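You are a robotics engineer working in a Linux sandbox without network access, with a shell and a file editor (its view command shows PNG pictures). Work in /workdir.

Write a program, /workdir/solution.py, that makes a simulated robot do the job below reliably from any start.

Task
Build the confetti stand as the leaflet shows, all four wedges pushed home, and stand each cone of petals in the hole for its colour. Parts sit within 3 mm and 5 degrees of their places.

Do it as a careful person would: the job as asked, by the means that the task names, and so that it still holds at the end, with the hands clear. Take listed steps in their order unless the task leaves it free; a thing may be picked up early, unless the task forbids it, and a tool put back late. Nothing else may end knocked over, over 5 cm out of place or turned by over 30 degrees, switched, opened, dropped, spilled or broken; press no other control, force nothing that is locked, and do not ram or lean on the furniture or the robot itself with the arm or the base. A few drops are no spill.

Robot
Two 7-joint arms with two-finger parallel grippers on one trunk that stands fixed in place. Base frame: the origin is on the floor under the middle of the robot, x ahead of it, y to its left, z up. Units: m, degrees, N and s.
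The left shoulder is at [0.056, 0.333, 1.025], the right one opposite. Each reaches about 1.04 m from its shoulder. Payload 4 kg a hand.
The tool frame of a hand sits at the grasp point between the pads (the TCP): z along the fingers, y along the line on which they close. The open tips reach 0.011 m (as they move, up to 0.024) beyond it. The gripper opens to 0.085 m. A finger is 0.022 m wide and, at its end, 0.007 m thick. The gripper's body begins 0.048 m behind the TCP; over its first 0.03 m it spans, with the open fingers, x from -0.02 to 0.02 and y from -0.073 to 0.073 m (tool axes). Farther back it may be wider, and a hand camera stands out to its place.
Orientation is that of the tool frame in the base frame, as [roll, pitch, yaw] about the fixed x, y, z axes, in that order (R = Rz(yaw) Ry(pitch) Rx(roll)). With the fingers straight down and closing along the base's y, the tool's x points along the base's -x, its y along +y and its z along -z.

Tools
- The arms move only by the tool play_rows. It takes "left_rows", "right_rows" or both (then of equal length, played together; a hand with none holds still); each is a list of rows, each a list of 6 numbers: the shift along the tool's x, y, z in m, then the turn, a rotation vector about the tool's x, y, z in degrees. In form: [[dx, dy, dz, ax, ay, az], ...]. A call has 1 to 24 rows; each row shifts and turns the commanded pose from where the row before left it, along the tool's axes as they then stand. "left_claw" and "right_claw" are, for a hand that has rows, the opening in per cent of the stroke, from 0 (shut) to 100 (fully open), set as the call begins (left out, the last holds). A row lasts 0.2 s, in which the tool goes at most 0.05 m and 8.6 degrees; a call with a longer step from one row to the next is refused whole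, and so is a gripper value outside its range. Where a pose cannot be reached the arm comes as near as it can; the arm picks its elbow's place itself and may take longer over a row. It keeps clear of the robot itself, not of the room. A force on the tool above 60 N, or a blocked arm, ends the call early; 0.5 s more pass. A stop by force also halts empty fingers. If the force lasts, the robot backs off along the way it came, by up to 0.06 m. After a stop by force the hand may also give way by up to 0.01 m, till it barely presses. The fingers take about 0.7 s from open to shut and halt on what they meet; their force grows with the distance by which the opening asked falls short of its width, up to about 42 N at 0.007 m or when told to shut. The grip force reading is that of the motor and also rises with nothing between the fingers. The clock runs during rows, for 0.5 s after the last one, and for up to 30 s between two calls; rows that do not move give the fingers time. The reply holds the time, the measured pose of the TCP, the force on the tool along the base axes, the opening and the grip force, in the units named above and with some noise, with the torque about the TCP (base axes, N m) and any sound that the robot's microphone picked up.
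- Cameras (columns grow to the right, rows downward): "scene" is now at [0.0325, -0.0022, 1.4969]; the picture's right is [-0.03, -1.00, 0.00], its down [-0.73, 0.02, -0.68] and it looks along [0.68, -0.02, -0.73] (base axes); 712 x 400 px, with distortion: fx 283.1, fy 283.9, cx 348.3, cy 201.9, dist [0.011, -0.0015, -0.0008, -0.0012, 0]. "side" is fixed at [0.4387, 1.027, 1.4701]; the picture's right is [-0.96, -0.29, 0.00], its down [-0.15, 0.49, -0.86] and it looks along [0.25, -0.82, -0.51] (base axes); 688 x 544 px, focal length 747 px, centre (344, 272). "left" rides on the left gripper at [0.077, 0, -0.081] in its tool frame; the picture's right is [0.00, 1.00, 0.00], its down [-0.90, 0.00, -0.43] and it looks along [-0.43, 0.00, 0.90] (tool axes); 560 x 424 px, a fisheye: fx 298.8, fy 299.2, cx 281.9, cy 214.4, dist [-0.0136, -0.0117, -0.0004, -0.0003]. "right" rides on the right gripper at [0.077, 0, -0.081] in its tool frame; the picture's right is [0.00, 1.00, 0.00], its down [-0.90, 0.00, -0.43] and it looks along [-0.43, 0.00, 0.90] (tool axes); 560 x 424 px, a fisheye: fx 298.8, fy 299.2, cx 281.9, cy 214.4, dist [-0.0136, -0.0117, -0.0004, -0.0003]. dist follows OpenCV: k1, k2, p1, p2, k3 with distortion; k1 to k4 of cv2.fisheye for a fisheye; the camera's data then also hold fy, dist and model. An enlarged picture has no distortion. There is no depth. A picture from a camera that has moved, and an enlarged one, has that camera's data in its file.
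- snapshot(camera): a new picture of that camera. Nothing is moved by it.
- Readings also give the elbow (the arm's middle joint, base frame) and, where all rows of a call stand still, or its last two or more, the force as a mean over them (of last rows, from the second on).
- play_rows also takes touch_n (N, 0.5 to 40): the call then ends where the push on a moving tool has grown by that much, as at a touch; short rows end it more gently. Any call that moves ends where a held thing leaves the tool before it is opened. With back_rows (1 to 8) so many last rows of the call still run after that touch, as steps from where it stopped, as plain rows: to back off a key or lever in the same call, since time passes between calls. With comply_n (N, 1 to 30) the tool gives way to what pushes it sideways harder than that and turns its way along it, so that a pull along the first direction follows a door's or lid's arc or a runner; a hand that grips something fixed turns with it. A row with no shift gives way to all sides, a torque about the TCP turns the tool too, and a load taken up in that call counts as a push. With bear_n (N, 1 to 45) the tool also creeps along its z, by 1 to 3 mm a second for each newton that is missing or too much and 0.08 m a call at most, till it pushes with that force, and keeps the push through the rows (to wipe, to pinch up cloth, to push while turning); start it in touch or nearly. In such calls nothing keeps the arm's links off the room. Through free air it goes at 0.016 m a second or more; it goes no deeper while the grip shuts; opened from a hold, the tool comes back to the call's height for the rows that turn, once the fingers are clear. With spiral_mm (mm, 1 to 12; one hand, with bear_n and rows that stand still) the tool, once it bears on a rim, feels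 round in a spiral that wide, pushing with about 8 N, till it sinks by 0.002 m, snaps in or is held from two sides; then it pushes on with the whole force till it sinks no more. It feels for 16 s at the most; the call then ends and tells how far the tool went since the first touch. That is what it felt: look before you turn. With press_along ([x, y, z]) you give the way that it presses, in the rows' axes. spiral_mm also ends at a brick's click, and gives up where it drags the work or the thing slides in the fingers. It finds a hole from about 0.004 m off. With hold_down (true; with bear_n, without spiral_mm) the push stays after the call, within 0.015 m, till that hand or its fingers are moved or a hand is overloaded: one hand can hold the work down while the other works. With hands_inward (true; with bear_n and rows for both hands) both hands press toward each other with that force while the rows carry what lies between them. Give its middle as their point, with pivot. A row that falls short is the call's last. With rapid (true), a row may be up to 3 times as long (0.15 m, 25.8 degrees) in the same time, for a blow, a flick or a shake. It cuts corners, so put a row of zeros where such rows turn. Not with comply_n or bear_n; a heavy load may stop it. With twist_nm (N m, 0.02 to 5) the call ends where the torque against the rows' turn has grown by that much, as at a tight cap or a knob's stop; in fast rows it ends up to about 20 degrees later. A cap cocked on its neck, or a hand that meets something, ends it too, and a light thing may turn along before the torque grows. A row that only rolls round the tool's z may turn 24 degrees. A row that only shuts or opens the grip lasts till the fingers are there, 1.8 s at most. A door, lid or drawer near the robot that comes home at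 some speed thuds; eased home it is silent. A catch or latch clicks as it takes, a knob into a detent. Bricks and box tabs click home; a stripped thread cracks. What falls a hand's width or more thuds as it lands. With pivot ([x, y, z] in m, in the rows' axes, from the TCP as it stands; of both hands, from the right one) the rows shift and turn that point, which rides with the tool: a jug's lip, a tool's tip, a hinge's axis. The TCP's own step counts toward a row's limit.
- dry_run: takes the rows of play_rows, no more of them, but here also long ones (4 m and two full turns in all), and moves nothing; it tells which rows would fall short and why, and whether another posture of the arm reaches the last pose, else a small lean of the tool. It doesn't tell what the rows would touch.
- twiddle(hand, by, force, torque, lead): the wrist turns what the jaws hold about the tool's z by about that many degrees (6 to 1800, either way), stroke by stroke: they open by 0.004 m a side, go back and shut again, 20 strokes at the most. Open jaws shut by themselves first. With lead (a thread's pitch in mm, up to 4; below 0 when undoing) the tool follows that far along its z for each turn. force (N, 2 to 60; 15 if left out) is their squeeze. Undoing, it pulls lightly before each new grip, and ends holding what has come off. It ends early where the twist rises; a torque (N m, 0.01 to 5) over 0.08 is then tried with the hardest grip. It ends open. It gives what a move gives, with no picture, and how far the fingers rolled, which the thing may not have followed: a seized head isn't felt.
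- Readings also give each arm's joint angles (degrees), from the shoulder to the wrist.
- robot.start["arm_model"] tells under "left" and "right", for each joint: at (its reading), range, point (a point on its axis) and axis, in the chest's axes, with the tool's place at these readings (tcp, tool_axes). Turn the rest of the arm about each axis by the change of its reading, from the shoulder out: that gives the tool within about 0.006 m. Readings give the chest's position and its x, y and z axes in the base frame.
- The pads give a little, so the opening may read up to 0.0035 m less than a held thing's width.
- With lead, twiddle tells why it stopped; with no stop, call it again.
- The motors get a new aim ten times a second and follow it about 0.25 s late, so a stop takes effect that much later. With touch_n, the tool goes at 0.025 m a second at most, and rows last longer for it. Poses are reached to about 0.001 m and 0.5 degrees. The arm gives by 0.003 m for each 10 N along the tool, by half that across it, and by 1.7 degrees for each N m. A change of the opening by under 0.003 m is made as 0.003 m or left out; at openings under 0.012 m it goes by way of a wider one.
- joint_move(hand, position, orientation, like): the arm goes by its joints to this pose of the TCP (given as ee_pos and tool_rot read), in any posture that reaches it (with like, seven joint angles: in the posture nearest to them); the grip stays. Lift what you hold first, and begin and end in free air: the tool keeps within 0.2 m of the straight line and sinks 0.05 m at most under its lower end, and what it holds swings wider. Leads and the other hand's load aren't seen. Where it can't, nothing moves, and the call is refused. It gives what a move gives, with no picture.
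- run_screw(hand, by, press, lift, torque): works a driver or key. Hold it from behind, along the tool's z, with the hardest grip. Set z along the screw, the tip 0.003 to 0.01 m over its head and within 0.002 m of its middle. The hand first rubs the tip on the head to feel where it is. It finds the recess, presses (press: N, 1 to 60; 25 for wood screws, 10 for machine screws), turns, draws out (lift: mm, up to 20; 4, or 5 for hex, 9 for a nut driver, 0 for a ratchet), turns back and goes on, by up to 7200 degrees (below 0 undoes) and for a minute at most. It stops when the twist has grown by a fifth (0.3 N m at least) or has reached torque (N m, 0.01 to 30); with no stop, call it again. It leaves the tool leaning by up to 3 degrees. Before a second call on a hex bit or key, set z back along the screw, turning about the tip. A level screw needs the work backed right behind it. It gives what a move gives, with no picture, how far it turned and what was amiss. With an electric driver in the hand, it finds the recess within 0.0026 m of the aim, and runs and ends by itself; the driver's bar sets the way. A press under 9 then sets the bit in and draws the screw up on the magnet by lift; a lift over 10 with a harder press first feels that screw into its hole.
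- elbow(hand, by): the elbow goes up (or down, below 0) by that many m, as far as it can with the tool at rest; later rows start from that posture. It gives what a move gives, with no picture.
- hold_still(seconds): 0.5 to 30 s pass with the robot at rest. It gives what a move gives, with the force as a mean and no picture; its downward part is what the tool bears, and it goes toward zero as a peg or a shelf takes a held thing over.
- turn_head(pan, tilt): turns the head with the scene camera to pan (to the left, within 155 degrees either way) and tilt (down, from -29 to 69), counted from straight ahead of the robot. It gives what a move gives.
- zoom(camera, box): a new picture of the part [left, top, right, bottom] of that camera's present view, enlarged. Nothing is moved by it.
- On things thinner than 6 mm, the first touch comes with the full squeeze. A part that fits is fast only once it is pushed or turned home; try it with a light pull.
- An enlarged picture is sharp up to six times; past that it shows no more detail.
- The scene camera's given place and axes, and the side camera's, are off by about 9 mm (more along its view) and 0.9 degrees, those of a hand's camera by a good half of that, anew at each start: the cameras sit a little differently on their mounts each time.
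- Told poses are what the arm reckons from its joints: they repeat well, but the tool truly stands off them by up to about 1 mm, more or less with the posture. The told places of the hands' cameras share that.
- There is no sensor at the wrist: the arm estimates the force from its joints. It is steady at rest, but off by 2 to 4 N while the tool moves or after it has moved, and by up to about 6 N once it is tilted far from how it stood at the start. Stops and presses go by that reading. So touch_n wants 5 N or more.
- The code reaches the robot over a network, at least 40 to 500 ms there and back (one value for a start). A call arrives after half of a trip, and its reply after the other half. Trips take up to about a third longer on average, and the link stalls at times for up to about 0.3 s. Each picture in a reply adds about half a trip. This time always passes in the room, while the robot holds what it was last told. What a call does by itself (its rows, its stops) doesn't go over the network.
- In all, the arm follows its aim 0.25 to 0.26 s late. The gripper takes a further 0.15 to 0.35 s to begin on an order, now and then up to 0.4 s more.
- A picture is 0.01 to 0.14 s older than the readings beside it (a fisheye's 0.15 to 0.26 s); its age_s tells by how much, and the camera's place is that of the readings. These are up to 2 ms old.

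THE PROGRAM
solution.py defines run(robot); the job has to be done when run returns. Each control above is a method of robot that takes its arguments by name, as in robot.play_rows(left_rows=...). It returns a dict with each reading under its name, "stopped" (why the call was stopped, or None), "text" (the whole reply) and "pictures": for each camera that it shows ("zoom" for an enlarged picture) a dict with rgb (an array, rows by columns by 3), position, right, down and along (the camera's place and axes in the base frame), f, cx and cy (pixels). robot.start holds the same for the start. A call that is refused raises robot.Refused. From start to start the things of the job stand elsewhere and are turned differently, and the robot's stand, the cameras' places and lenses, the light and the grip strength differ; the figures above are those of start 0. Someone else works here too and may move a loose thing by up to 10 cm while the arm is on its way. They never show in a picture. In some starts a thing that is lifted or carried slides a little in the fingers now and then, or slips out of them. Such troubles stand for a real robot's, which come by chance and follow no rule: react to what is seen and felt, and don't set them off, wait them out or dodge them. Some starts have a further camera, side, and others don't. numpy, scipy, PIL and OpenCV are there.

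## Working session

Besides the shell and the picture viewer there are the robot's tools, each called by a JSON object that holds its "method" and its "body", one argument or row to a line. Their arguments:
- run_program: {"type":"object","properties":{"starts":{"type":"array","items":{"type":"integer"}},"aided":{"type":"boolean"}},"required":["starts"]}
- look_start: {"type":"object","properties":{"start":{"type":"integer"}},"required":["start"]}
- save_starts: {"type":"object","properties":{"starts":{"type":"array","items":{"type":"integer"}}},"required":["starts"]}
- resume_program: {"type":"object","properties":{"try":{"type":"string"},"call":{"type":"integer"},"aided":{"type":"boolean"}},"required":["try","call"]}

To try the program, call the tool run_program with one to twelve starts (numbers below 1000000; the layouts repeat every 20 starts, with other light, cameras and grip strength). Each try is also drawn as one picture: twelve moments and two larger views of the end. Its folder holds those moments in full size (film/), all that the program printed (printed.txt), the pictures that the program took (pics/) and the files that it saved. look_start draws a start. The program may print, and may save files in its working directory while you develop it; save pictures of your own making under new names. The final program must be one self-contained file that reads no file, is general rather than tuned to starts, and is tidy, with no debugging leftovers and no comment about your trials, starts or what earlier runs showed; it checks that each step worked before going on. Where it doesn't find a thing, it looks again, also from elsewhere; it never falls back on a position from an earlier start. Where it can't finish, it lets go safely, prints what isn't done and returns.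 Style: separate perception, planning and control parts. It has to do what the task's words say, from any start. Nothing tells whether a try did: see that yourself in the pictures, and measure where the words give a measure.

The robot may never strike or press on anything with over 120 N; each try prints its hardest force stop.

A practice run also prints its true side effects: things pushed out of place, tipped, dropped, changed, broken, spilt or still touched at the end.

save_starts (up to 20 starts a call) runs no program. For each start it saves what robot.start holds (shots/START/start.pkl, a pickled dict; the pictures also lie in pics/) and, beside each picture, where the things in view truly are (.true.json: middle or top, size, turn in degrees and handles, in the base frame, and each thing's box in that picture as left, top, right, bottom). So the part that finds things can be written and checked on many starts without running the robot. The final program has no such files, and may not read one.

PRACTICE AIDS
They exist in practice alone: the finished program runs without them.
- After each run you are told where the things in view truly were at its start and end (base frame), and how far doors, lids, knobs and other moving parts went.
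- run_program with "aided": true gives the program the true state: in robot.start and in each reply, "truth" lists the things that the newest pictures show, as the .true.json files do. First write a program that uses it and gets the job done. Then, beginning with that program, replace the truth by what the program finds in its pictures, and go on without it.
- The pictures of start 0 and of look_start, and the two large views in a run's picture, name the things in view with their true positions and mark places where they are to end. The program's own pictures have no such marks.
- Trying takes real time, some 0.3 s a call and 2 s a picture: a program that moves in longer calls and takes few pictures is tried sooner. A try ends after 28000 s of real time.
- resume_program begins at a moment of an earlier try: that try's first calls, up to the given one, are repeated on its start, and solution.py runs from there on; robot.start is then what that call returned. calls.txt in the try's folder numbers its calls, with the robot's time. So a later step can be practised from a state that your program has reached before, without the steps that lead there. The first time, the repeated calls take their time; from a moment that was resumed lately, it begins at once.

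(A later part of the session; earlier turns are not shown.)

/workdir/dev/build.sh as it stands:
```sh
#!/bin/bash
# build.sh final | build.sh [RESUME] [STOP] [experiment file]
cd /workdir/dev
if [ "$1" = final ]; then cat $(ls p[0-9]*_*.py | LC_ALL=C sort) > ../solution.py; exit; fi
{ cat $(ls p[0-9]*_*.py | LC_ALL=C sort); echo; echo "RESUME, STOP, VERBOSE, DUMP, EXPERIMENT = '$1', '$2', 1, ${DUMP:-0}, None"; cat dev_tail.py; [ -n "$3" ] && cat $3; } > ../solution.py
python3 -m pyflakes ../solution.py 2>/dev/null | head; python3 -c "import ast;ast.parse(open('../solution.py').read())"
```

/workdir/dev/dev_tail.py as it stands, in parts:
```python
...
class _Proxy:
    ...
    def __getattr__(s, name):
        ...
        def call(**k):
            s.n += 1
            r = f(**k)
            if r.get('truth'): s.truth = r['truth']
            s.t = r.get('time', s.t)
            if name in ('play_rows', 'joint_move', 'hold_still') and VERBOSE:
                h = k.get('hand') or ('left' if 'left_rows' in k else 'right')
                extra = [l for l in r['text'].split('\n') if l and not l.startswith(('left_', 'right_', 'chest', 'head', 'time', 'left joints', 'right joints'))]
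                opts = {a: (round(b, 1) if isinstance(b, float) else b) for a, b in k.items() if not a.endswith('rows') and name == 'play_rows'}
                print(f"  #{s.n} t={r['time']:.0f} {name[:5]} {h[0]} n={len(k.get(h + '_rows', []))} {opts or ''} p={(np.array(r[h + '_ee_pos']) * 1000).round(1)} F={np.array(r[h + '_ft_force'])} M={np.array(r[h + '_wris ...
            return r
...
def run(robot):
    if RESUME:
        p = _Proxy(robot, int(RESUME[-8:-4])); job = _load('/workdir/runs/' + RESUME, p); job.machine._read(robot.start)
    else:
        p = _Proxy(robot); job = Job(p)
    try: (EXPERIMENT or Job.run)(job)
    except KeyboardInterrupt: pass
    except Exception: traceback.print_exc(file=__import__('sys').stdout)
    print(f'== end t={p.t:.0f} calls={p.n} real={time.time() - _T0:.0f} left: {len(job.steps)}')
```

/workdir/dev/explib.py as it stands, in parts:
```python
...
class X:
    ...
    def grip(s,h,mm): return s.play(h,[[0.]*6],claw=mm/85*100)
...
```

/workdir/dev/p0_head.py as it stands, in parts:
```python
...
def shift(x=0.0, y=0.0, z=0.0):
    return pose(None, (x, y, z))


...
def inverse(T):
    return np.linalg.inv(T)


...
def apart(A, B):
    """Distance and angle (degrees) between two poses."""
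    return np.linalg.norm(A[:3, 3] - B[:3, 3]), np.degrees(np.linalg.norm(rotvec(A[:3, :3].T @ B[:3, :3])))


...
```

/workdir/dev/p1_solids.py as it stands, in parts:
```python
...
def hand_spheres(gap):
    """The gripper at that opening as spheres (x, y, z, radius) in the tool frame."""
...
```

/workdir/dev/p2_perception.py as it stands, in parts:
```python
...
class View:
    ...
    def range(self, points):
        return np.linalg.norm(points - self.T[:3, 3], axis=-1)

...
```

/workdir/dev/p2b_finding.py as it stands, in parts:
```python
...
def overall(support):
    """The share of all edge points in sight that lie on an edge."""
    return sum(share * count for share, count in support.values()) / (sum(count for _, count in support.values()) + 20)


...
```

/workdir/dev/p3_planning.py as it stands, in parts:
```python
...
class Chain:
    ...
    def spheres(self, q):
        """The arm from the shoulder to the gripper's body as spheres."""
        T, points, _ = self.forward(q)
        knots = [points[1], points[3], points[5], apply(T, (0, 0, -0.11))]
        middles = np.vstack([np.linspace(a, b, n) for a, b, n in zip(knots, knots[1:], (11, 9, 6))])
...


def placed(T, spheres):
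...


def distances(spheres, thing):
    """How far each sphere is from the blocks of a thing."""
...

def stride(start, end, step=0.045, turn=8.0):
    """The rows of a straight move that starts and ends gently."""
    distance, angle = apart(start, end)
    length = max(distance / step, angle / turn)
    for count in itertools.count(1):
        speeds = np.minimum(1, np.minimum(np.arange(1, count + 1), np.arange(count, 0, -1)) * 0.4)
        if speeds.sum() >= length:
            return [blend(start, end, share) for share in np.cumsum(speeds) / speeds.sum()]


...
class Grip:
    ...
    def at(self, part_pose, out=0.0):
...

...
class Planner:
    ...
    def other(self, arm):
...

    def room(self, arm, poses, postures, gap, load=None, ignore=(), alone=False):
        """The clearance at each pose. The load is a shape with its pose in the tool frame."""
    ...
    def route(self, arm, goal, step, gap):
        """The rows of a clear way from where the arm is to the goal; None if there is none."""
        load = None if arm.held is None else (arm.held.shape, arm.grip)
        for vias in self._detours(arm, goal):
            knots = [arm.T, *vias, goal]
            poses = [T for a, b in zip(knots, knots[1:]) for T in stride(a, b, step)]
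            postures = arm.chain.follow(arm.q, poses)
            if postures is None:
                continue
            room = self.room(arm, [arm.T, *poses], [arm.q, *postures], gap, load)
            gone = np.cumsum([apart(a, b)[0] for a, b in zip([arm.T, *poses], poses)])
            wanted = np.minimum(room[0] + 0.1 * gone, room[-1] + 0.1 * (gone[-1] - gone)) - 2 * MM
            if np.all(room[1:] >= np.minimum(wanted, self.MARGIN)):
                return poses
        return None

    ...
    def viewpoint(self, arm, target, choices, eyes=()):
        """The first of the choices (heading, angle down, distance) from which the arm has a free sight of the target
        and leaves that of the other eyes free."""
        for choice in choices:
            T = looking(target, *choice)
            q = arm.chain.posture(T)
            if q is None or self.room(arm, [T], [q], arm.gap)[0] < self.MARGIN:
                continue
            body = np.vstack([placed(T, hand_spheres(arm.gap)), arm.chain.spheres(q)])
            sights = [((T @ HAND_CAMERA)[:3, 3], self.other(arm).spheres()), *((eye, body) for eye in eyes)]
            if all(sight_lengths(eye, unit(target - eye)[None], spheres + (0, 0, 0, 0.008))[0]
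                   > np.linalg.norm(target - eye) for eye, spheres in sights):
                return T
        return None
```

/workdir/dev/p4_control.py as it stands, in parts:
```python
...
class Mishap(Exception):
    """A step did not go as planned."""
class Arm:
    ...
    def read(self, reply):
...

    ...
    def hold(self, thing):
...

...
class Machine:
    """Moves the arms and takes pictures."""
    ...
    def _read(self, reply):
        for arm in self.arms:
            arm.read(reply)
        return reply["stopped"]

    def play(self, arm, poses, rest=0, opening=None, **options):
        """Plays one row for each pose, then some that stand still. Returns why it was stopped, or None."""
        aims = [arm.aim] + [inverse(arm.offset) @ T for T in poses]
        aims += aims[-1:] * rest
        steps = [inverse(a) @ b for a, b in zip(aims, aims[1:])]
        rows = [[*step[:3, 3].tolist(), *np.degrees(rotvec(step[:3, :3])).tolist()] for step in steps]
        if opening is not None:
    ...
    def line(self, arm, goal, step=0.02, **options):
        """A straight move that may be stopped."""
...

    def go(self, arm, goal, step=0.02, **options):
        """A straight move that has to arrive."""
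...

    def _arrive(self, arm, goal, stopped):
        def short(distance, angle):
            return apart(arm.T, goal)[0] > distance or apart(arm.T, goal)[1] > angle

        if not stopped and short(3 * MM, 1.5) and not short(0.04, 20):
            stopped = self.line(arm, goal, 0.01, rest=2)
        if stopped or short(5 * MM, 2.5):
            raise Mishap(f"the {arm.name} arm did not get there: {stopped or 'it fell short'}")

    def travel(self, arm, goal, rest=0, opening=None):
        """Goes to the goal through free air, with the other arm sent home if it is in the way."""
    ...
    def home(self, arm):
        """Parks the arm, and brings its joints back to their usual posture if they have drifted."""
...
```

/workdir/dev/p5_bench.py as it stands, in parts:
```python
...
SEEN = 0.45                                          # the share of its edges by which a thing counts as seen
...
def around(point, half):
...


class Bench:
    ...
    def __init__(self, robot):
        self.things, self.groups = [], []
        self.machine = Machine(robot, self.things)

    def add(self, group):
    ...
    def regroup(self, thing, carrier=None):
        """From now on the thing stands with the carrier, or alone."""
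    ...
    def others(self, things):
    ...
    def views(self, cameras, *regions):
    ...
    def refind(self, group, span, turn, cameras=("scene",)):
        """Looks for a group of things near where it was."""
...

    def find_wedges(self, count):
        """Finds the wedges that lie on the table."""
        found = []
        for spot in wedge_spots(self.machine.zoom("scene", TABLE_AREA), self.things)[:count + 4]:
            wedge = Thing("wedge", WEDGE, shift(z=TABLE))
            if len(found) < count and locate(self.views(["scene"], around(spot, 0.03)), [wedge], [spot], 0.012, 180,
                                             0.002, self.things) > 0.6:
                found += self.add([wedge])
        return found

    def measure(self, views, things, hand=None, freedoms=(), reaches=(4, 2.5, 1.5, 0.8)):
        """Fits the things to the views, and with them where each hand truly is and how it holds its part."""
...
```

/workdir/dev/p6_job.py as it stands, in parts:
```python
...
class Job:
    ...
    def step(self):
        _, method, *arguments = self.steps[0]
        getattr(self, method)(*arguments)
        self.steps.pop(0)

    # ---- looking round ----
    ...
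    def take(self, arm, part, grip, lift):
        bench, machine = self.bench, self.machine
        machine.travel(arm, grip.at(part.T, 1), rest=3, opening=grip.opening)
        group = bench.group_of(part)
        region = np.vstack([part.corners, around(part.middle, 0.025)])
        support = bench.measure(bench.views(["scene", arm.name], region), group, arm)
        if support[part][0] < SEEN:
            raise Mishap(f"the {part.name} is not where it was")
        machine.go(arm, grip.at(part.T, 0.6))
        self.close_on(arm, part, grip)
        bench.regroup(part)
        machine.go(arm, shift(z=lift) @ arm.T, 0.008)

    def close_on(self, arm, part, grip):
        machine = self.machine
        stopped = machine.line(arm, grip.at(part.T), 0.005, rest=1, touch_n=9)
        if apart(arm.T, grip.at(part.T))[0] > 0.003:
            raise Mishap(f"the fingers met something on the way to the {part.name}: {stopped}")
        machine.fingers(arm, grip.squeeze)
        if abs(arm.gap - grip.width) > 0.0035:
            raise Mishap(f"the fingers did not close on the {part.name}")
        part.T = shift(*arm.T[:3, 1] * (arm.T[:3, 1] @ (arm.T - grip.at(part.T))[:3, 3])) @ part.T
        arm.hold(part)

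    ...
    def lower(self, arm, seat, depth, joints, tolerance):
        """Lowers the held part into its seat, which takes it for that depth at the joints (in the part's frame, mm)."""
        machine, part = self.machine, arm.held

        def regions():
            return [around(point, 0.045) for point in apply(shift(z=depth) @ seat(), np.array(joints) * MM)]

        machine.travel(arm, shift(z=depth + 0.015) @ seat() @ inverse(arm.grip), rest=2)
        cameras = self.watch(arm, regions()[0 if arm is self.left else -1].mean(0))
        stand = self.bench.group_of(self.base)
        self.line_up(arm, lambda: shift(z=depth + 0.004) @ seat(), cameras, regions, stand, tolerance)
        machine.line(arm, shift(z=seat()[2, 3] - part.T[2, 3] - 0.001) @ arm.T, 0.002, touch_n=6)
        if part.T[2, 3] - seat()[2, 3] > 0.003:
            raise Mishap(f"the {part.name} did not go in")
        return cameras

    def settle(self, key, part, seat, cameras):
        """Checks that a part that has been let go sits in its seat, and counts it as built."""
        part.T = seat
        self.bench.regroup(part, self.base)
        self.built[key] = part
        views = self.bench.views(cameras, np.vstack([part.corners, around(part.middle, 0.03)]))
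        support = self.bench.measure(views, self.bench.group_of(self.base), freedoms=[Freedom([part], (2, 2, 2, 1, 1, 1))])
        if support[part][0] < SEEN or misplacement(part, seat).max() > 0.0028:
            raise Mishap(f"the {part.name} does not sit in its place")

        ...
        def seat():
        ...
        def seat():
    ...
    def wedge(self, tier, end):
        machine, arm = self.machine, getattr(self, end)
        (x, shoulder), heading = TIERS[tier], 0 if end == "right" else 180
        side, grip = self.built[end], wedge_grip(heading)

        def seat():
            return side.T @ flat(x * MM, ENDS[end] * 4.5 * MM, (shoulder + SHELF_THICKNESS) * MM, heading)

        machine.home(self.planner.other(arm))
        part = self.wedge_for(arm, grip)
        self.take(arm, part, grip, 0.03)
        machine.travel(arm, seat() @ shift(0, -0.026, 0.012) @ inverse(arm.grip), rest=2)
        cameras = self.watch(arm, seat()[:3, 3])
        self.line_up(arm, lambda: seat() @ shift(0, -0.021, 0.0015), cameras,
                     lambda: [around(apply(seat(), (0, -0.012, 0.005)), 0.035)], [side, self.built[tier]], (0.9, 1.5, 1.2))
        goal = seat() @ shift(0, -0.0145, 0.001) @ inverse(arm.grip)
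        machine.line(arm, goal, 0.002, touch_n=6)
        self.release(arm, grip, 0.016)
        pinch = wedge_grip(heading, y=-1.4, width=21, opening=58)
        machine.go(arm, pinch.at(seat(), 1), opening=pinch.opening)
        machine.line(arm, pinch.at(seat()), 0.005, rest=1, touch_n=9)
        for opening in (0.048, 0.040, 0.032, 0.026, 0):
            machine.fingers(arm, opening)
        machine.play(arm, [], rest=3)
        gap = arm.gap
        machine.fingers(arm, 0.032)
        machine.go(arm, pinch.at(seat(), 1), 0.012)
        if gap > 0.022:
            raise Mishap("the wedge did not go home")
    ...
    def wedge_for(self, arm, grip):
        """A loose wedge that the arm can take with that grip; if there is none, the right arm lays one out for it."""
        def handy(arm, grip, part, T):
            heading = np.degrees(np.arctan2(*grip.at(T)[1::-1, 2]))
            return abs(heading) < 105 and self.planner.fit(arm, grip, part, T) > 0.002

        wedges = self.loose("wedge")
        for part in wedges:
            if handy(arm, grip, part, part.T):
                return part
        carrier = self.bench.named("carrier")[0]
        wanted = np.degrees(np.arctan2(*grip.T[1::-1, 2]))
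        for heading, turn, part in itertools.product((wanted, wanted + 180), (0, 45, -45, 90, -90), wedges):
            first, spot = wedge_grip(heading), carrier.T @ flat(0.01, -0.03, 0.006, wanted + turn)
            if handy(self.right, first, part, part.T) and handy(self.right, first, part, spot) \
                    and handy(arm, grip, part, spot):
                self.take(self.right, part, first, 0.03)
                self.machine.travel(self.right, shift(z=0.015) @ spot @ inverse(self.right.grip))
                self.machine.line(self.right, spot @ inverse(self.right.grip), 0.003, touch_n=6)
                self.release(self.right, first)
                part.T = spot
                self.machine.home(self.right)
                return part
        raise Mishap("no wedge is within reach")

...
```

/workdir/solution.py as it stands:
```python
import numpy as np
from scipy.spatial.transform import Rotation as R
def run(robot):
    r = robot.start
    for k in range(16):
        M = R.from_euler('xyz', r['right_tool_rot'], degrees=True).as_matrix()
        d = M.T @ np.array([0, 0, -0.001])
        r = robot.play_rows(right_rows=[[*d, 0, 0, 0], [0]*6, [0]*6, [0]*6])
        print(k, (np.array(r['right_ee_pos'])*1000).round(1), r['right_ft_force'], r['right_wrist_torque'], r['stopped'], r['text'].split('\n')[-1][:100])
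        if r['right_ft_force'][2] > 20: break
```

{"method": "resume_program", "body": {
  "try": "010_start0",
  "call": 78,
  "aided": true
}}

```text
start 0: the program ran to its end; ended at 181 s after 16 calls; force stops 0; side effects: stand side is still touched; picture: runs/011_start0/film.png
truly, at the start (base frame, m): stand base middle [0.778, -0.018, 0.751], turned -90.0 degrees; stand side middle [0.74, -0.25, 0.845], turned -94.0 degrees; stand side middle [0.735, -0.309, 0.845], turned -94.0 degrees; front rail middle [0.702, -0.416, 0.761], turned -9.0 degrees; sign board middle [0.694, -0.466, 0.772], turned -9.0 degrees; cone shelf middle [0.532, -0.019, 0.758], turned -94.0 degrees; locking wedge middle [0.536, -0.241, 0.747], turned 102.0 degrees; locking wedge middle [0.52, -0.298, 0.747], turned -76.0 degrees; cone shelf middle [0.618, -0.025, 0.758], turned -94.0 degrees; locking wedge middle [0.58, -0.251, 0.747], turned 92.0 degrees; locking wedge middle [0.564, -0.299, 0.747], turned -114.0 degrees; confetti cone middle [0.63, 0.387, 0.802], turned -77.0 degrees; confetti cone middle [0.717, 0.334, 0.802], turned -27.0 degrees; confetti cone middle [0.56, 0.37, 0.802], turned 23.0 degrees; confetti cone middle [0.663, 0.247, 0.802], turned 73.0 degrees; confetti cone middle [0.787, 0.35, 0.802], turned 123.0 degrees
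truly, at the end (base frame, m): stand base middle [0.778, -0.018, 0.751], turned -90.0 degrees; stand side middle [0.776, 0.116, 0.847], turned -90.0 degrees; stand side middle [0.777, -0.153, 0.847], turned -90.0 degrees; front rail middle [0.702, -0.416, 0.761], turned -9.0 degrees; sign board middle [0.694, -0.466, 0.772], turned -9.0 degrees; cone shelf middle [0.532, -0.019, 0.758], turned -94.0 degrees; locking wedge middle [0.536, -0.241, 0.747], turned 102.0 degrees; locking wedge middle [0.52, -0.298, 0.747], turned -76.0 degrees; cone shelf middle [0.618, -0.025, 0.758], turned -94.0 degrees; locking wedge middle [0.58, -0.251, 0.747], turned 92.0 degrees; locking wedge middle [0.564, -0.299, 0.747], turned -114.0 degrees; confetti cone middle [0.63, 0.387, 0.802], turned -77.0 degrees; confetti cone middle [0.717, 0.334, 0.802], turned -27.0 degrees; confetti cone middle [0.56, 0.37, 0.802], turned 23.0 degrees; confetti cone middle [0.663, 0.247, 0.802], turned 73.0 degrees; confetti cone middle [0.787, 0.35, 0.802], turned 123.0 degrees
0 [ 782.  -153.4  887.7] [-1.4, 0.5, 0.8] [0.01, 0.28, 0.13] None head pan, tilt: [0.0, 43.0]
1 [ 782.  -153.3  885.6] [0.8, 0.2, -0.1] [0.09, 0.32, -0.12] None head pan, tilt: [0.0, 43.0]
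2 [ 782.  -153.2  884.7] [0.6, 1.1, 0.9] [-0.04, 0.31, -0.09] None head pan, tilt: [0.0, 43.0]
3 [ 782.  -153.3  884.2] [0.7, 1.1, 0.9] [-0.02, 0.33, -0.1] None head pan, tilt: [0.0, 43.0]
4 [ 782.1 -153.4  882.8] [0.5, 1.3, 0.7] [-0.06, 0.38, -0.15] None head pan, tilt: [0.0, 43.0]
5 [ 782.1 -153.4  882.3] [0.3, 1.2, 0.9] [-0.07, 0.39, -0.14] None head pan, tilt: [0.0, 43.0]
6 [ 782.  -153.3  880.6] [0.7, 1.4, 0.6] [-0.13, 0.46, -0.16] None head pan, tilt: [0.0, 43.0]
7 [ 782.  -153.2  880.1] [0.6, 1.5, 0.8] [-0.14, 0.47, -0.17] None head pan, tilt: [0.0, 43.0]
8 [ 782.1 -153.5  878.7] [1.1, 1.0, 0.5] [-0.06, 0.46, -0.09] None head pan, tilt: [0.0, 43.0]
9 [ 782.1 -153.4  878.3] [0.9, 1.0, 0.7] [-0.05, 0.48, -0.05] None head pan, tilt: [0.0, 43.0]
10 [ 782.  -153.5  877. ] [0.7, 0.2, 0.7] [0.03, 0.23, 0.04] None head pan, tilt: [0.0, 43.0]
11 [ 781.7 -153.5  876.8] [0.0, 0.2, 2.6] [0.02, 0.15, 0.02] None head pan, tilt: [0.0, 43.0]
12 [ 781.5 -153.5  876.7] [1.3, 0.4, 3.4] [-0.02, 0.11, -0.03] None head pan, tilt: [0.0, 43.0]
13 [ 781.5 -153.3  876.7] [0.1, -0.1, 4.3] [0.02, 0.14, -0.03] None head pan, tilt: [0.0, 43.0]
14 [ 781.5 -153.3  876.6] [0.0, -0.1, 6.2] [0.02, 0.41, -0.08] None head pan, tilt: [0.0, 43.0]
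15 [ 781.5 -153.3  876.6] [-0.4, -0.4, 7.0] [0.04, 0.2, -0.04] None head pan, tilt: [0.0, 43.0]
```

```bash
cd /workdir/dev && python3 - <<'EOF'
import re
s=open('p4_control.py').read()
s=s.replace('''    def _arrive(self, arm, goal, stopped):''','''    def feel(self, arm, goal, step, force=10):
        """A straight move that ends early where the tool is stopped twice in the same place. Returns whether it was."""
        for _ in range(4):
            before = arm.T
            if not self.line(arm, goal, step, rest=1, touch_n=force):
                return False
            if apart(before, arm.T)[0] < 1.5 * MM:
                break
        return True

    def _arrive(self, arm, goal, stopped):''')
open('p4_control.py','w').write(s)
s=open('p6_job.py').read()
s=s.replace('''        stopped = machine.line(arm, grip.at(part.T), 0.005, rest=1, touch_n=9)
        if apart(arm.T, grip.at(part.T))[0] > 0.003:
            raise Mishap(f"the fingers met something on the way to the {part.name}: {stopped}")''','''        machine.feel(arm, grip.at(part.T), 0.005)
        if apart(arm.T, grip.at(part.T))[0] > 0.003:
            raise Mishap(f"the fingers met something on the way to the {part.name}")''')
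s=s.replace('''        machine.line(arm, shift(z=seat()[2, 3] - part.T[2, 3] - 0.001) @ arm.T, 0.002, touch_n=6)''','''        machine.go(arm, shift(z=depth + 0.002) @ seat() @ inverse(arm.grip), 0.003)
        machine.feel(arm, shift(z=-0.001) @ seat() @ inverse(arm.grip), 0.003)''')
s=s.replace("machine.line(arm, goal, 0.002, touch_n=6)","machine.feel(arm, goal, 0.002, 8)")
s=s.replace("machine.line(arm, pinch.at(seat()), 0.005, rest=1, touch_n=9)","machine.feel(arm, pinch.at(seat()), 0.005)")
s=s.replace("self.machine.line(self.right, spot @ inverse(self.right.grip), 0.003, touch_n=6)","self.machine.feel(self.right, spot @ inverse(self.right.grip), 0.003, 8)")
open('p6_job.py','w').write(s)
s=open('dev_tail.py').read()
s=s.replace("r['stopped'] or '', ' | '.join(extra)[:300])","(r['stopped'] or '')[:90], ' | '.join(e for e in extra if not e.startswith('stopped in'))[:200])")
open('dev_tail.py','w').write(s)
EOF
DUMP=1 ./build.sh 010_start0/ck0061.pkl "the upper right wedge"
```

```text
(no output)
```

{"method": "resume_program", "body": {
  "try": "010_start0",
  "call": 61,
  "aided": true
}}

```text
start 0: the program ran to its end; ended at 180 s after 38 calls; force stops 0; side effects: none; picture: runs/012_start0/film.png
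truly, at the start (base frame, m): stand base middle [0.778, -0.018, 0.751], turned -90.0 degrees; stand side middle [0.74, -0.25, 0.845], turned -94.0 degrees; stand side middle [0.735, -0.309, 0.845], turned -94.0 degrees; front rail middle [0.702, -0.416, 0.761], turned -9.0 degrees; sign board middle [0.694, -0.466, 0.772], turned -9.0 degrees; cone shelf middle [0.532, -0.019, 0.758], turned -94.0 degrees; locking wedge middle [0.536, -0.241, 0.747], turned 102.0 degrees; locking wedge middle [0.52, -0.298, 0.747], turned -76.0 degrees; cone shelf middle [0.618, -0.025, 0.758], turned -94.0 degrees; locking wedge middle [0.58, -0.251, 0.747], turned 92.0 degrees; locking wedge middle [0.564, -0.299, 0.747], turned -114.0 degrees; confetti cone middle [0.63, 0.387, 0.802], turned -77.0 degrees; confetti cone middle [0.717, 0.334, 0.802], turned -27.0 degrees; confetti cone middle [0.56, 0.37, 0.802], turned 23.0 degrees; confetti cone middle [0.663, 0.247, 0.802], turned 73.0 degrees; confetti cone middle [0.787, 0.35, 0.802], turned 123.0 degrees
truly, at the end (base frame, m): stand base middle [0.778, -0.018, 0.751], turned -90.0 degrees; stand side middle [0.776, 0.116, 0.847], turned -90.0 degrees; stand side middle [0.777, -0.153, 0.847], turned -90.0 degrees; front rail middle [0.702, -0.417, 0.761], turned -9.0 degrees; sign board middle [0.694, -0.466, 0.772], turned -9.0 degrees; cone shelf middle [0.532, -0.019, 0.758], turned -94.0 degrees; locking wedge middle [0.536, -0.241, 0.747], turned 102.0 degrees; locking wedge middle [0.52, -0.298, 0.747], turned -76.0 degrees; cone shelf middle [0.618, -0.025, 0.758], turned -94.0 degrees; locking wedge middle [0.58, -0.251, 0.747], turned 92.0 degrees; locking wedge middle [0.564, -0.299, 0.747], turned -114.0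 degrees; confetti cone middle [0.63, 0.387, 0.802], turned -77.0 degrees; confetti cone middle [0.717, 0.334, 0.802], turned -27.0 degrees; confetti cone middle [0.56, 0.37, 0.802], turned 23.0 degrees; confetti cone middle [0.663, 0.247, 0.802], turned 73.0 degrees; confetti cone middle [0.787, 0.35, 0.802], turned 123.0 degrees
#89 t=167 play_ r n=7  p=[ 746.8 -153.7  917.5] F=[0.8 0.5 1.1] M=[-0.01  0.22 -0.26] gap=31.6/0.0 q=[ 39  42  28  98  -6  -3 -19]  
  MEASURE #92 ['s', 'r', 'l'] base:0.94/684[-0.4 -0.5 -0.  -0.  -0.   0.1] side:0.89/862[-1.8 -0.   0.3 -0.   0.   0.1] offl[0.1 0.1 0.3] offr[-0.7 -1.   0.1]
  misplacement side [1.77 0.19 0.31] [-1.8 -0.   0.3 -0.   0.   0.1]
== the front rail at call 92 t=167 real=155
  #93 t=172 play_ r n=19 {'right_claw': 28.2} p=[ 693.5 -414.2  840.6] F=[-1.   0.1 -0.5] M=[-0.08 -0.17  0.11] gap=23.6/0.1 q=[-4 42  5 92 -6 21  3]  
  MEASURE #95 ['s', 'r'] holder:0.80/511 rail:0.99/607 sign:0.99/520 offl[0.1 0.1 0.3] offr[ 0.1 -0.8 -0.5]
  #96 t=174 play_ r n=3  p=[ 692.5 -413.9  819.7] F=[0.1 1.1 0.3] M=[-0.03  0.08 -0.13] gap=23.6/0.1 q=[-4 44  4 93 -7 18  3]  
  #97 t=176 play_ r n=10 {'touch_n': 10} p=[ 692.6 -415.4  786.7] F=[ 0.8 -1.   0.6] M=[0.34 0.12 0.06] gap=23.6/0.0 q=[-5 47  4 94 -7 14  4]  
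  #98 t=178 play_ r n=1 {'right_claw': 0.0} p=[ 692.6 -415.4  786.8] F=[ 1.2 -0.6  0.2] M=[ 0.17  0.18 -0.02] gap=4.8/39.5 q=[-6 47  3 94 -7 14  4]  
  #99 t=180 play_ r n=6  p=[ 692.9 -415.5  816.7] F=[ 0.3 -0.2 -0.4] M=[-0.04  0.02  0.12] gap=0.0/34.2 q=[-5 44  4 93 -6 18  4] stopped in row 6 (right hand): the held thing left the tool; the commanded pose is now the 
Traceback (most recent call last):
  File "solution.py", line 1614, in run
    try: (EXPERIMENT or Job.run)(job)
         ~~~~~~~~~~~~~~~~~~~~~~~^^^^^
  File "solution.py", line 1266, in run
    self.step()
    ~~~~~~~~~^^
  File "solution.py", line 1607, in _step_logged
    _step(self)
    ~~~~~^^^^^^
  File "solution.py", line 1272, in step
    getattr(self, method)(*arguments)
    ~~~~~~~~~~~~~~~~~~~~~^^^^^^^^^^^^
  File "solution.py", line 1421, in rail
    self.take(self.right, part, grip, 0.03)
    ~~~~~~~~~^^^^^^^^^^^^^^^^^^^^^^^^^^^^^^
  File "solution.py", line 1327, in take
    machine.go(arm, shift(z=lift) @ arm.T, 0.008)
    ~~~~~~~~~~^^^^^^^^^^^^^^^^^^^^^^^^^^^^^^^^^^^
  File "solution.py", line 1014, in go
    self._arrive(arm, goal, self.line(arm, goal, step, **options))
    ~~~~~~~~~~~~^^^^^^^^^^^^^^^^^^^^^^^^^^^^^^^^^^^^^^^^^^^^^^^^^^
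  File "solution.py", line 1033, in _arrive
    raise Mishap(f"the {arm.name} arm did not get there: {stopped or 'it fell short'}")
<run_path>.Mishap: the right arm did not get there: stopped in row 6 (right hand): the held thing left the tool; the commanded pose is now the measured one
== end t=180 calls=99 real=168 left: 18
```

```bash
cd /workdir && grep -n "" runs/012_start0/printed.txt | sed -n 1,24p | cut -c1-260; ls runs/012_start0/film
```

```text
1:== the right side at call 61 t=0 real=99
2:  #62 t=138 play_ r n=21 {'right_claw': 37.6} p=[ 706.9 -307.9  916.6] F=[-1.3  0.2  0.9] M=[-0.01 -0.01 -0.08] gap=31.6/0.0 q=[ 19  34  19 112   6 -15 -18]  
3:  MEASURE #64 ['s', 'r'] rack:0.89/615 side:0.90/605 offl[0.2 0.2 0.1] offr[ 0.1 -0.7 -0.4]
4:  #65 t=140 play_ r n=3  p=[ 719.3 -308.7  900.4] F=[-1.   2.3  0.6] M=[-0.05  0.04 -0.28] gap=31.6/0.1 q=[ 18  38  18 110   6 -16 -19]  
5:  #66 t=142 play_ r n=10 {'touch_n': 10} p=[ 740.  -309.8  873.4] F=[-0.9  1.   1.3] M=[0.14 0.31 0.  ] gap=31.6/0.1 q=[ 16  42  17 107   6 -17 -19]  
6:  #67 t=144 play_ r n=1 {'right_claw': 0.0} p=[ 740.  -309.8  873.5] F=[-1.1  1.   1.3] M=[ 0.13  0.29 -0.02] gap=8.8/41.6 q=[ 16  42  17 107   6 -17 -19]  
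7:  #68 t=145 play_ r n=6  p=[ 739.7 -309.7  903.7] F=[-1.7  0.6 -1.8] M=[ 0.07  0.02 -0.14] gap=8.8/42.0 q=[ 16  39  17 106   6 -13 -19]  
8:  #69 t=149 play_ r n=17  p=[ 782.5 -154.9  903.8] F=[-0.3  0.6 -1.1] M=[ 0.06  0.08 -0.33] gap=8.8/41.6 q=[ 35  46  26  92  -5  -2 -19]  
9:  #70 t=153 play_ l n=15  p=[708.  -33.  831.9] F=[ 0.1 -3.6 -1.5] M=[0.16 0.54 0.7 ] gap=85.2/0.0 q=[ -5  64 -36  87 -99  15 153]  
10:  MEASURE #73 ['s', 'r', 'l'] side:0.90/528[ 1.4  0.2 -0.8  0.1 -0.1  0.2] base:0.81/450[ 0.2  0.6  0.1  0.  -0.  -0. ] offl[ 0.1 -0.3 -1.1] offr[ 1.3 -0.9 -1.5]
11:  misplacement side [ 1.43  1.51 10.15] [ 1.4 -0.7  9.7  0.2 -0.3  0.1]
12:  #74 t=156 play_ r n=6  p=[ 781.7 -153.2  895.5] F=[0.  1.1 0. ] M=[ 0.02  0.4  -0.19] gap=8.8/41.2 q=[ 35  47  25  92  -5  -2 -19]  
13:  MEASURE #77 ['s', 'r', 'l'] side:0.87/520[-1.5  0.1  1.6 -0.1 -0.1 -0. ] base:0.84/381 offl[-0.9 -0.2  0.5] offr[-0.2 -0.5  0.2]
14:  misplacement side [2.06 0.66 3.16] [-2.   0.4  2.8  0.1  0.2  0.1]
15:  #78 t=158 play_ r n=4  p=[ 782.7 -152.3  892.1] F=[ 0.4  1.1 -0.6] M=[ 0.2   0.31 -0.46] gap=8.8/41.8 q=[ 36  48  27  92  -6  -3 -20]  
16:  MEASURE #81 ['s', 'r', 'l'] side:0.82/523 base:0.81/382 offl[-0.5 -0.3  0.4] offr[-0.1 -0.6  0.1]
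17:  misplacement side [0.67 1.93 0.87] [ 0.3  0.3 -0.4 -0.4 -0.3 -0.3]
18:  #82 t=159 play_ r n=3  p=[ 783.3 -153.8  892.4] F=[ 0.   0.7 -0.2] M=[0.15 0.36 0.02] gap=8.8/41.5 q=[ 35  47  25  92  -5  -3 -19]  
19:  MEASURE #85 ['s', 'r', 'l'] side:0.85/527[ 0.6 -0.1 -0.1 -0.  -0.2  0. ] base:0.82/380 offl[-0.2 -0.3  0.4] offr[ 0.4 -0.6  0.2]
20:  misplacement side [1.28 1.19 0.76] [ 1.2 -0.4 -0.2  0.1 -0.3  0.2]
21:  #86 t=161 play_ r n=2  p=[ 783.6 -153.9  891.1] F=[-0.1  1.4 -0.7] M=[ 0.01  0.25 -0.15] gap=8.8/41.6 q=[ 34  47  25  91  -5  -2 -19]  
22:  #87 t=163 play_ r n=9 {'touch_n': 10} p=[ 781.6 -153.5  875.5] F=[-3.2  1.1  5. ] M=[ 0.01  0.23 -0.3 ] gap=8.8/42.3 q=[ 35  49  25  92  -6  -5 -20]  
23:  #88 t=165 play_ r n=1 {'right_claw': 37.6} p=[ 781.5 -153.5  875.4] F=[-0.1  1.6  1.5] M=[ 0.02  0.29 -0.3 ] gap=31.6/0.0 q=[ 35  49  25  92  -6  -6 -20]  
24:  #89 t=167 play_ r n=7  p=[ 746.8 -153.7  917.5] F=[0.8 0.5 1.1] M=[-0.01  0.22 -0.26] gap=31.6/0.0 q=[ 39  42  28  98  -6  -3 -19]  
00_0s.png
01_14s.png
02_51s.png
03_60s.png
04_73s.png
05_91s.png
06_107s.png
07_123s.png
08_138s.png
09_145s.png
10_163s.png
11_180s.png
```

View /workdir/runs/012_start0/film.png

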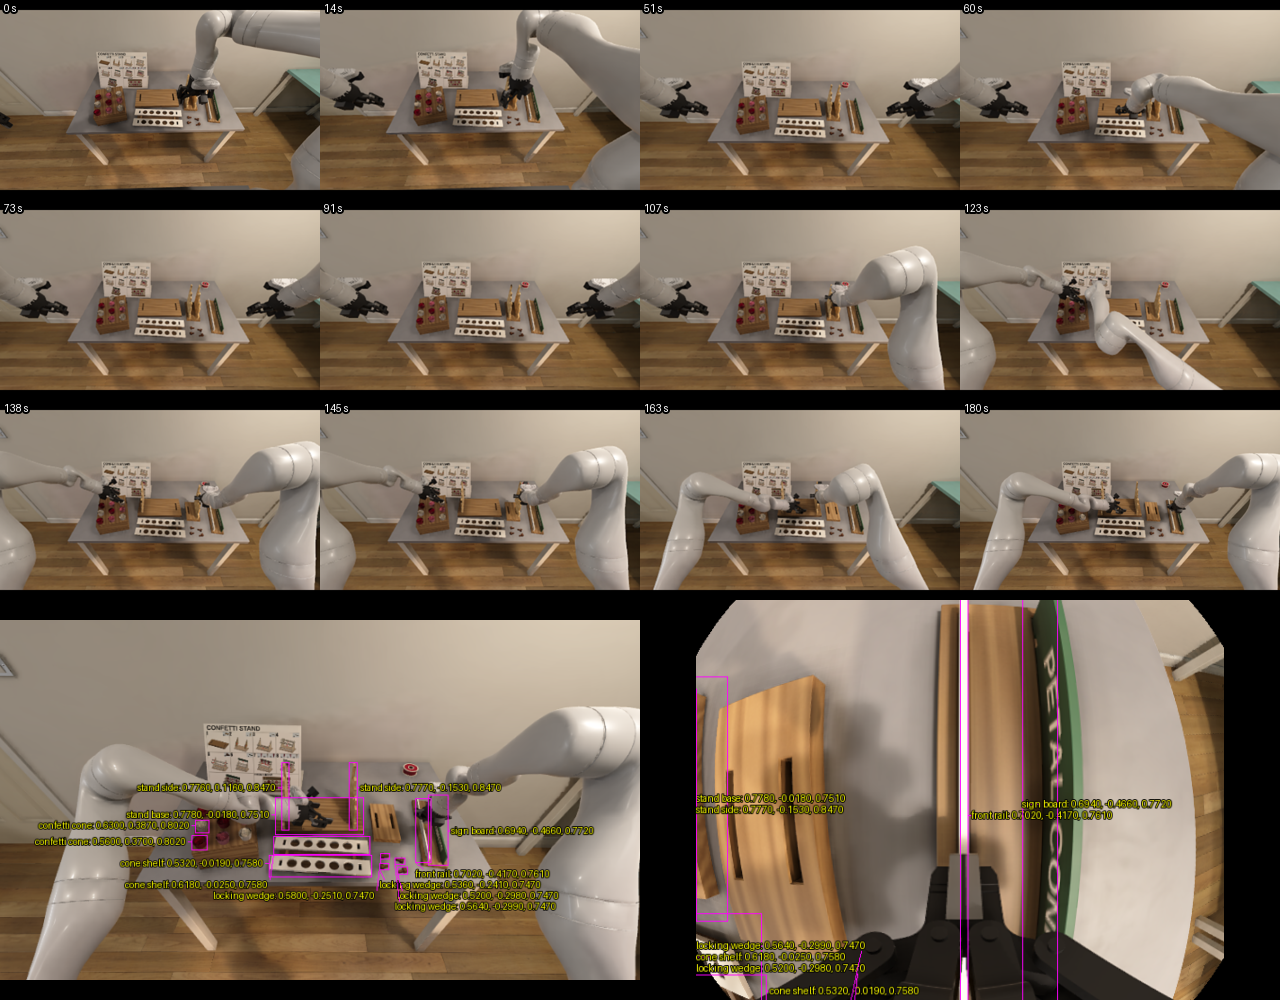

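```bash
cd /workdir && cat > solution.py <<'EOF'
import numpy as np
from scipy.spatial.transform import Rotation as R
def run(robot):
    r = robot.start
    def mv(dz, n, **k):
        nonlocal r
        M = R.from_euler('xyz', r['right_tool_rot'], degrees=True).as_matrix()
        d = M.T @ np.array([0, 0, dz / n])
        r = robot.play_rows(right_rows=[[*d, 0, 0, 0]] * n, **k)
        print(dz, r['time'], (np.array(r['right_ee_pos'])*1000).round(1), r['right_ft_force'], r['right_finger_gap'], r['stopped'], [l for l in r['text'].split('\n') if 'sound' in l or 'thud' in l], [(t['name'], t.get('middle')) for t in r.get('truth', []) if 'rail' in t['name']])
    for k in range(3):
        mv(0, 1, right_claw=28)
        mv(0.7866 - r['right_ee_pos'][2], 6)
        mv(0, 1, right_claw=0)
        mv(0.03, 6)
        robot.snapshot(camera='right')
        mv(0.03, 6)
        mv(-0.06, 12)
EOF
```

```text
(no output)
```

{"method": "resume_program", "body": {
  "try": "012_start0",
  "call": 99,
  "aided": true
}}

```text
start 0: the program ran to its end; ended at 213 s after 21 calls; force stops 0; side effects: stand rail is still touched; picture: runs/013_start0/film.png
truly, at the start (base frame, m): stand base middle [0.778, -0.018, 0.751], turned -90.0 degrees; stand side middle [0.74, -0.25, 0.845], turned -94.0 degrees; stand side middle [0.735, -0.309, 0.845], turned -94.0 degrees; front rail middle [0.702, -0.416, 0.761], turned -9.0 degrees; sign board middle [0.694, -0.466, 0.772], turned -9.0 degrees; cone shelf middle [0.532, -0.019, 0.758], turned -94.0 degrees; locking wedge middle [0.536, -0.241, 0.747], turned 102.0 degrees; locking wedge middle [0.52, -0.298, 0.747], turned -76.0 degrees; cone shelf middle [0.618, -0.025, 0.758], turned -94.0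 degrees; locking wedge middle [0.58, -0.251, 0.747], turned 92.0 degrees; locking wedge middle [0.564, -0.299, 0.747], turned -114.0 degrees; confetti cone middle [0.63, 0.387, 0.802], turned -77.0 degrees; confetti cone middle [0.717, 0.334, 0.802], turned -27.0 degrees; confetti cone middle [0.56, 0.37, 0.802], turned 23.0 degrees; confetti cone middle [0.663, 0.247, 0.802], turned 73.0 degrees; confetti cone middle [0.787, 0.35, 0.802], turned 123.0 degrees
truly, at the end (base frame, m): stand base middle [0.778, -0.018, 0.751], turned -90.0 degrees; stand side middle [0.776, 0.116, 0.847], turned -90.0 degrees; stand side middle [0.777, -0.153, 0.847], turned -90.0 degrees; front rail middle [0.702, -0.417, 0.761], turned -9.0 degrees; sign board middle [0.694, -0.466, 0.772], turned -9.0 degrees; cone shelf middle [0.532, -0.019, 0.758], turned -94.0 degrees; locking wedge middle [0.536, -0.241, 0.747], turned 102.0 degrees; locking wedge middle [0.52, -0.298, 0.747], turned -76.0 degrees; cone shelf middle [0.618, -0.025, 0.758], turned -94.0 degrees; locking wedge middle [0.58, -0.251, 0.747], turned 92.0 degrees; locking wedge middle [0.564, -0.299, 0.747], turned -114.0 degrees; confetti cone middle [0.63, 0.387, 0.802], turned -77.0 degrees; confetti cone middle [0.717, 0.334, 0.802], turned -27.0 degrees; confetti cone middle [0.56, 0.37, 0.802], turned 23.0 degrees; confetti cone middle [0.663, 0.247, 0.802], turned 73.0 degrees; confetti cone middle [0.787, 0.35, 0.802], turned 123.0 degrees
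0 180.6 [ 692.9 -415.6  816.9] [0.1, -0.3, -0.2] 0.024 None [] [('front rail', None)]
-0.030299999999999994 182.4 [ 692.8 -415.8  786.1] [0.0, -0.7, -0.5] 0.024 None [] [('front rail', None)]
0 183.8 [ 692.7 -415.8  786.1] [0.4, -0.6, -0.7] 0.0048 None [] [('front rail', None)]
0.03 185.6 [ 692.4 -415.5  816.4] [-1.3, 0.1, -0.3] 0.0048 None [] [('front rail', None)]
0.03 187.5 [ 692.8 -415.3  846.3] [0.3, -1.0, 0.3] 0.0048 None [] [('front rail', None)]
-0.06 190.6 [ 692.8 -415.6  786.1] [-0.1, -0.3, -0.4] 0.0048 None [] [('front rail', None)]
0 191.8 [ 692.8 -415.6  786.1] [-0.1, -0.3, -0.2] 0.024 None [] [('front rail', None)]
0.0004999999999999449 193.6 [ 692.9 -415.8  787.3] [0.1, 0.7, -0.4] 0.024 None [] [('front rail', None)]
0 195.0 [ 692.9 -415.8  787.3] [0.3, 0.7, -0.4] 0.0048 None [] [('front rail', None)]
0.03 196.8 [ 692.9 -415.3  816.8] [-0.2, -0.8, -0.2] 0.0048 None [] [('front rail', None)]
0.03 198.7 [ 692.4 -415.3  846.6] [0.1, -1.8, -0.6] 0.0048 None [] [('front rail', None)]
-0.06 201.7 [ 693.1 -415.8  787.3] [0.0, 0.0, -0.1] 0.0048 None [] [('front rail', None)]
0 202.9 [ 693.  -415.8  787.3] [-0.2, 0.1, -0.2] 0.024 None [] [('front rail', None)]
-0.0007000000000000339 204.6 [ 693.1 -415.8  786.3] [-0.8, -0.3, -0.1] 0.024 None [] [('front rail', None)]
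0 206.0 [ 693.1 -415.8  786.4] [-0.7, -0.3, -0.1] 0.0048 None [] [('front rail', None)]
0.03 207.8 [ 692.3 -415.3  816.6] [-0.7, 0.1, -0.1] 0.0048 None [] [('front rail', None)]
0.03 209.7 [ 692.6 -415.2  846. ] [-0.4, -0.1, -0.2] 0.0048 None [] [('front rail', None)]
-0.06 212.7 [ 692.9 -415.9  786.3] [0.5, 0.4, 0.4] 0.0048 None [] [('front rail', None)]
```

```bash
cd /workdir/dev && python3 - <<'EOF'
s=open('p4_control.py').read()
s=s.replace('''        for arm in self.arms:
            arm.read(reply)
        return reply["stopped"]
''','''        for arm in self.arms:
            arm.read(reply)
        for arm in self.arms:
            told = f"({arm.name} hand): the held thing left" in (reply["stopped"] or "")
            if arm.held is not None and (told or arm.gap < 0.0015):
                thing, arm.aim = arm.held, arm.told
                arm.hold(None)
                raise Mishap(f"the {thing.name} slipped out of the fingers")
        return reply["stopped"]
''')
open('p4_control.py','w').write(s)

s=open('p5_bench.py').read()
s=s.replace('''        self.machine = Machine(robot, self.things)
''','''        self.origins = {}                            # where each part was last taken from
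        self.machine = Machine(robot, self.things)
''')
s=s.replace('''    def find_wedges(self, count):''','''    def review(self):
        """Checks every group that no hand holds, and looks for whatever is no longer where it was."""
        held = [arm.held for arm in self.machine.arms]
        for group in [group for group in self.groups if group[0] not in held]:
            if group[0] in self.origins and len(group) == 1:
                group[0].T = self.origins[group[0]]
            region = np.vstack([around(corner, 0.015) for thing in group for corner in thing.corners])
            support = self.measure(self.views(["scene"], region), group)
            if overall(support) < SEEN:
                self.refind(group, 0.12, 180 if len(group) == 1 else 45)

    def find_wedges(self, count):''')
open('p5_bench.py','w').write(s)

s=open('p6_job.py').read()
s=s.replace('''        _, method, *arguments = self.steps[0]
        getattr(self, method)(*arguments)
        self.steps.pop(0)
''','''        title, method, *arguments = self.steps[0]
        for attempt in range(2):
            try:
                if attempt:
                    self.recover()
                getattr(self, method)(*arguments)
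                self.steps.pop(0)
                return
            except Mishap as mishap:
                print(f"{title}: {mishap}")
                if any(arm.held for arm in self.machine.arms):
                    raise
        raise Mishap("gave up")

    def recover(self):
        for arm in self.machine.arms:
            self.machine.home(arm)
        self.bench.review()
''')
s=s.replace('''        bench.regroup(part)
''','''        bench.regroup(part)
        bench.origins[part] = part.T
''')
s=s.replace('''        self.bench.regroup(part, self.base)
        self.built[key] = part
''','''        self.bench.regroup(part, self.base)
        self.built[key] = part
''')
open('p6_job.py','w').write(s)
s=open('dev_tail.py').read()
s=s.replace("job.machine._read(robot.start)","job.machine._read(robot.start); job.bench.__dict__.setdefault('origins', {})")
open('dev_tail.py','w').write(s)
EOF
DUMP=1 ./build.sh 012_start0/ck0092.pkl "the upper right wedge"
```

```text
(no output)
```

{"method": "resume_program", "body": {
  "try": "012_start0",
  "call": 92
}}

```text
start 0: the program ran to its end; ended at 187 s after 10 calls; force stops 0; side effects: none; picture: runs/014_start0/film.png
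truly, at the start (base frame, m): stand base middle [0.778, -0.018, 0.751], turned -90.0 degrees; stand side middle [0.74, -0.25, 0.845], turned -94.0 degrees; stand side middle [0.735, -0.309, 0.845], turned -94.0 degrees; front rail middle [0.702, -0.416, 0.761], turned -9.0 degrees; sign board middle [0.694, -0.466, 0.772], turned -9.0 degrees; cone shelf middle [0.532, -0.019, 0.758], turned -94.0 degrees; locking wedge middle [0.536, -0.241, 0.747], turned 102.0 degrees; locking wedge middle [0.52, -0.298, 0.747], turned -76.0 degrees; cone shelf middle [0.618, -0.025, 0.758], turned -94.0 degrees; locking wedge middle [0.58, -0.251, 0.747], turned 92.0 degrees; locking wedge middle [0.564, -0.299, 0.747], turned -114.0 degrees; confetti cone middle [0.63, 0.387, 0.802], turned -77.0 degrees; confetti cone middle [0.717, 0.334, 0.802], turned -27.0 degrees; confetti cone middle [0.56, 0.37, 0.802], turned 23.0 degrees; confetti cone middle [0.663, 0.247, 0.802], turned 73.0 degrees; confetti cone middle [0.787, 0.35, 0.802], turned 123.0 degrees
truly, at the end (base frame, m): stand base middle [0.688, 0.115, 0.751], turned -49.0 degrees; stand side middle [0.597, 0.216, 0.848], turned -49.0 degrees; stand side middle [0.774, 0.012, 0.848], turned -49.0 degrees; front rail middle [0.785, -0.108, 0.742], turned 40.0 degrees; sign board middle [0.694, -0.466, 0.772], turned -9.0 degrees; cone shelf middle [0.489, -0.057, 0.758], turned -76.0 degrees; locking wedge middle [0.536, -0.241, 0.747], turned 102.0 degrees; locking wedge middle [0.52, -0.298, 0.747], turned -76.0 degrees; cone shelf middle [0.566, -0.039, 0.758], turned -73.0 degrees; locking wedge middle [0.58, -0.251, 0.747], turned 92.0 degrees; locking wedge middle [0.564, -0.299, 0.747], turned -114.0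 degrees; confetti cone middle [0.576, 0.463, 0.802], turned -70.0 degrees; confetti cone middle [0.668, 0.42, 0.802], turned -20.0 degrees; confetti cone middle [0.508, 0.438, 0.802], turned 30.0 degrees; confetti cone middle [0.625, 0.328, 0.802], turned 80.0 degrees; confetti cone middle [0.736, 0.445, 0.802], turned 130.0 degrees
== the front rail at call 92 t=0 real=33
  #93 t=172 play_ r n=19 {'right_claw': 28.2} p=[ 693.3 -414.2  840.4] F=[ 1.  -0.4 -0.4] M=[-0.01  0.05  0.17] gap=23.6/0.0 q=[-4 42  5 92 -6 21  3]  
  MEASURE #95 ['s', 'r'] holder:0.81/512 rail:0.99/607 sign:0.99/520 offl[0.1 0.1 0.3] offr[ 0.2 -0.7 -0.6]
  #96 t=174 play_ r n=3  p=[ 692.5 -414.1  819.5] F=[-0.8 -0.3 -0.8] M=[0.26 0.04 0.1 ] gap=23.6/0.1 q=[-4 44  4 93 -6 18  3]  
  #97 t=176 play_ r n=10 {'touch_n': 10} p=[ 691.9 -414.5  786.6] F=[ 0.4 -1.   0.7] M=[0.42 0.16 0.12] gap=23.6/0.1 q=[-5 47  4 94 -7 14  4]  
  #98 t=178 play_ r n=1 {'right_claw': 0.0} p=[ 691.9 -414.6  786.6] F=[ 0.4 -1.1  0.7] M=[0.4  0.15 0.16] gap=4.8/38.9 q=[-5 47  4 94 -7 14  4]  
  #99 t=179 play_ r n=6  p=[ 691.4 -414.5  817.2] F=[-0.1  0.1  0. ] M=[ 0.04 -0.06 -0.04] gap=4.8/39.3 q=[-5 44  4 93 -6 18  3]  
  #100 t=183 play_ r n=17  p=[713.9 -56.4 854.2] F=[ 13.4 -23.6  -0.7] M=[-0.65  0.25 -2.21] gap=29.2/41.8 q=[  1  63 -36  50  12  62  64]  
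  #101 t=186 play_ r n=7  p=[713.4 -56.3 854. ] F=[1.7 1.1 1.7] M=[-0.22  0.38  0.16] gap=0.0/26.2 q=[  2  62 -37  52  16  60  63] stopped in row 7 (right hand): the arm was blocked; the commanded pose is now the measured stops so far: 1
the front rail: the rail slipped out of the fingers
  #102 t=187 play_ l n=16  p=[716.9   2.6 829.9] F=[ 0.  -1.4 -1.1] M=[-0.16  0.16  0.61] gap=85.2/0.1 q=[  -6   61  -31   90 -110   18  160] stopped in row 1 (right hand): the held thing left the tool; the commanded pose is now the stops so far: 1
the front rail: the left arm did not get there: stopped in row 1 (right hand): the held thing left the tool; the commanded pose is now the measured one
Traceback (most recent call last):
  File "solution.py", line 1648, in run
    try: (EXPERIMENT or Job.run)(job)
         ~~~~~~~~~~~~~~~~~~~~~~~^^^^^
  File "solution.py", line 1284, in run
    self.step()
    ~~~~~~~~~^^
  File "solution.py", line 1641, in _step_logged
    _step(self)
    ~~~~~^^^^^^
  File "solution.py", line 1301, in step
    raise Mishap("gave up")
<run_path>.Mishap: gave up
== end t=187 calls=102 real=57 left: 18
```

```bash
cd /workdir/dev && python3 - <<'EOF'
s=open('p3_planning.py').read()
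s=s.replace('''            room = self.room(arm, [arm.T, *poses], [arm.q, *postures], gap, load)
''','''            room = self.room(arm, [arm.T, *poses], [arm.q, *postures], gap, load)
            if room[-1] < MM:
                return None
''')
s=s.replace('''            body = np.vstack([placed(T, hand_spheres(arm.gap)), arm.chain.spheres(q)])
''','''            body = np.vstack([placed(T, hand_spheres(arm.gap)), arm.chain.spheres(q)])
            worker = self.other(arm)
            if gap_between(body, worker.spheres()) < 0.06 or (worker.held and distances(body, worker.held).min() < 0.05):
                continue
''')
s=s.replace('''def stride(''','''def gap_between(spheres, others):
    return (cdist(spheres[:, :3], others[:, :3]) - others[:, 3] - spheres[:, 3:]).min()


def stride(''')
open('p3_planning.py','w').write(s)
s=open('p6_job.py').read()
s=s.replace('''        machine.travel(arm, grip.at(part.T, 1), rest=3, opening=grip.opening)
        group =''','''        machine.home(self.planner.other(arm))
        machine.travel(arm, grip.at(part.T, 1), rest=3, opening=grip.opening)
        group =''')
open('p6_job.py','w').write(s)
EOF
DUMP=1 ./build.sh 012_start0/ck0092.pkl "the upper right wedge"
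```

```text
(no output)
```

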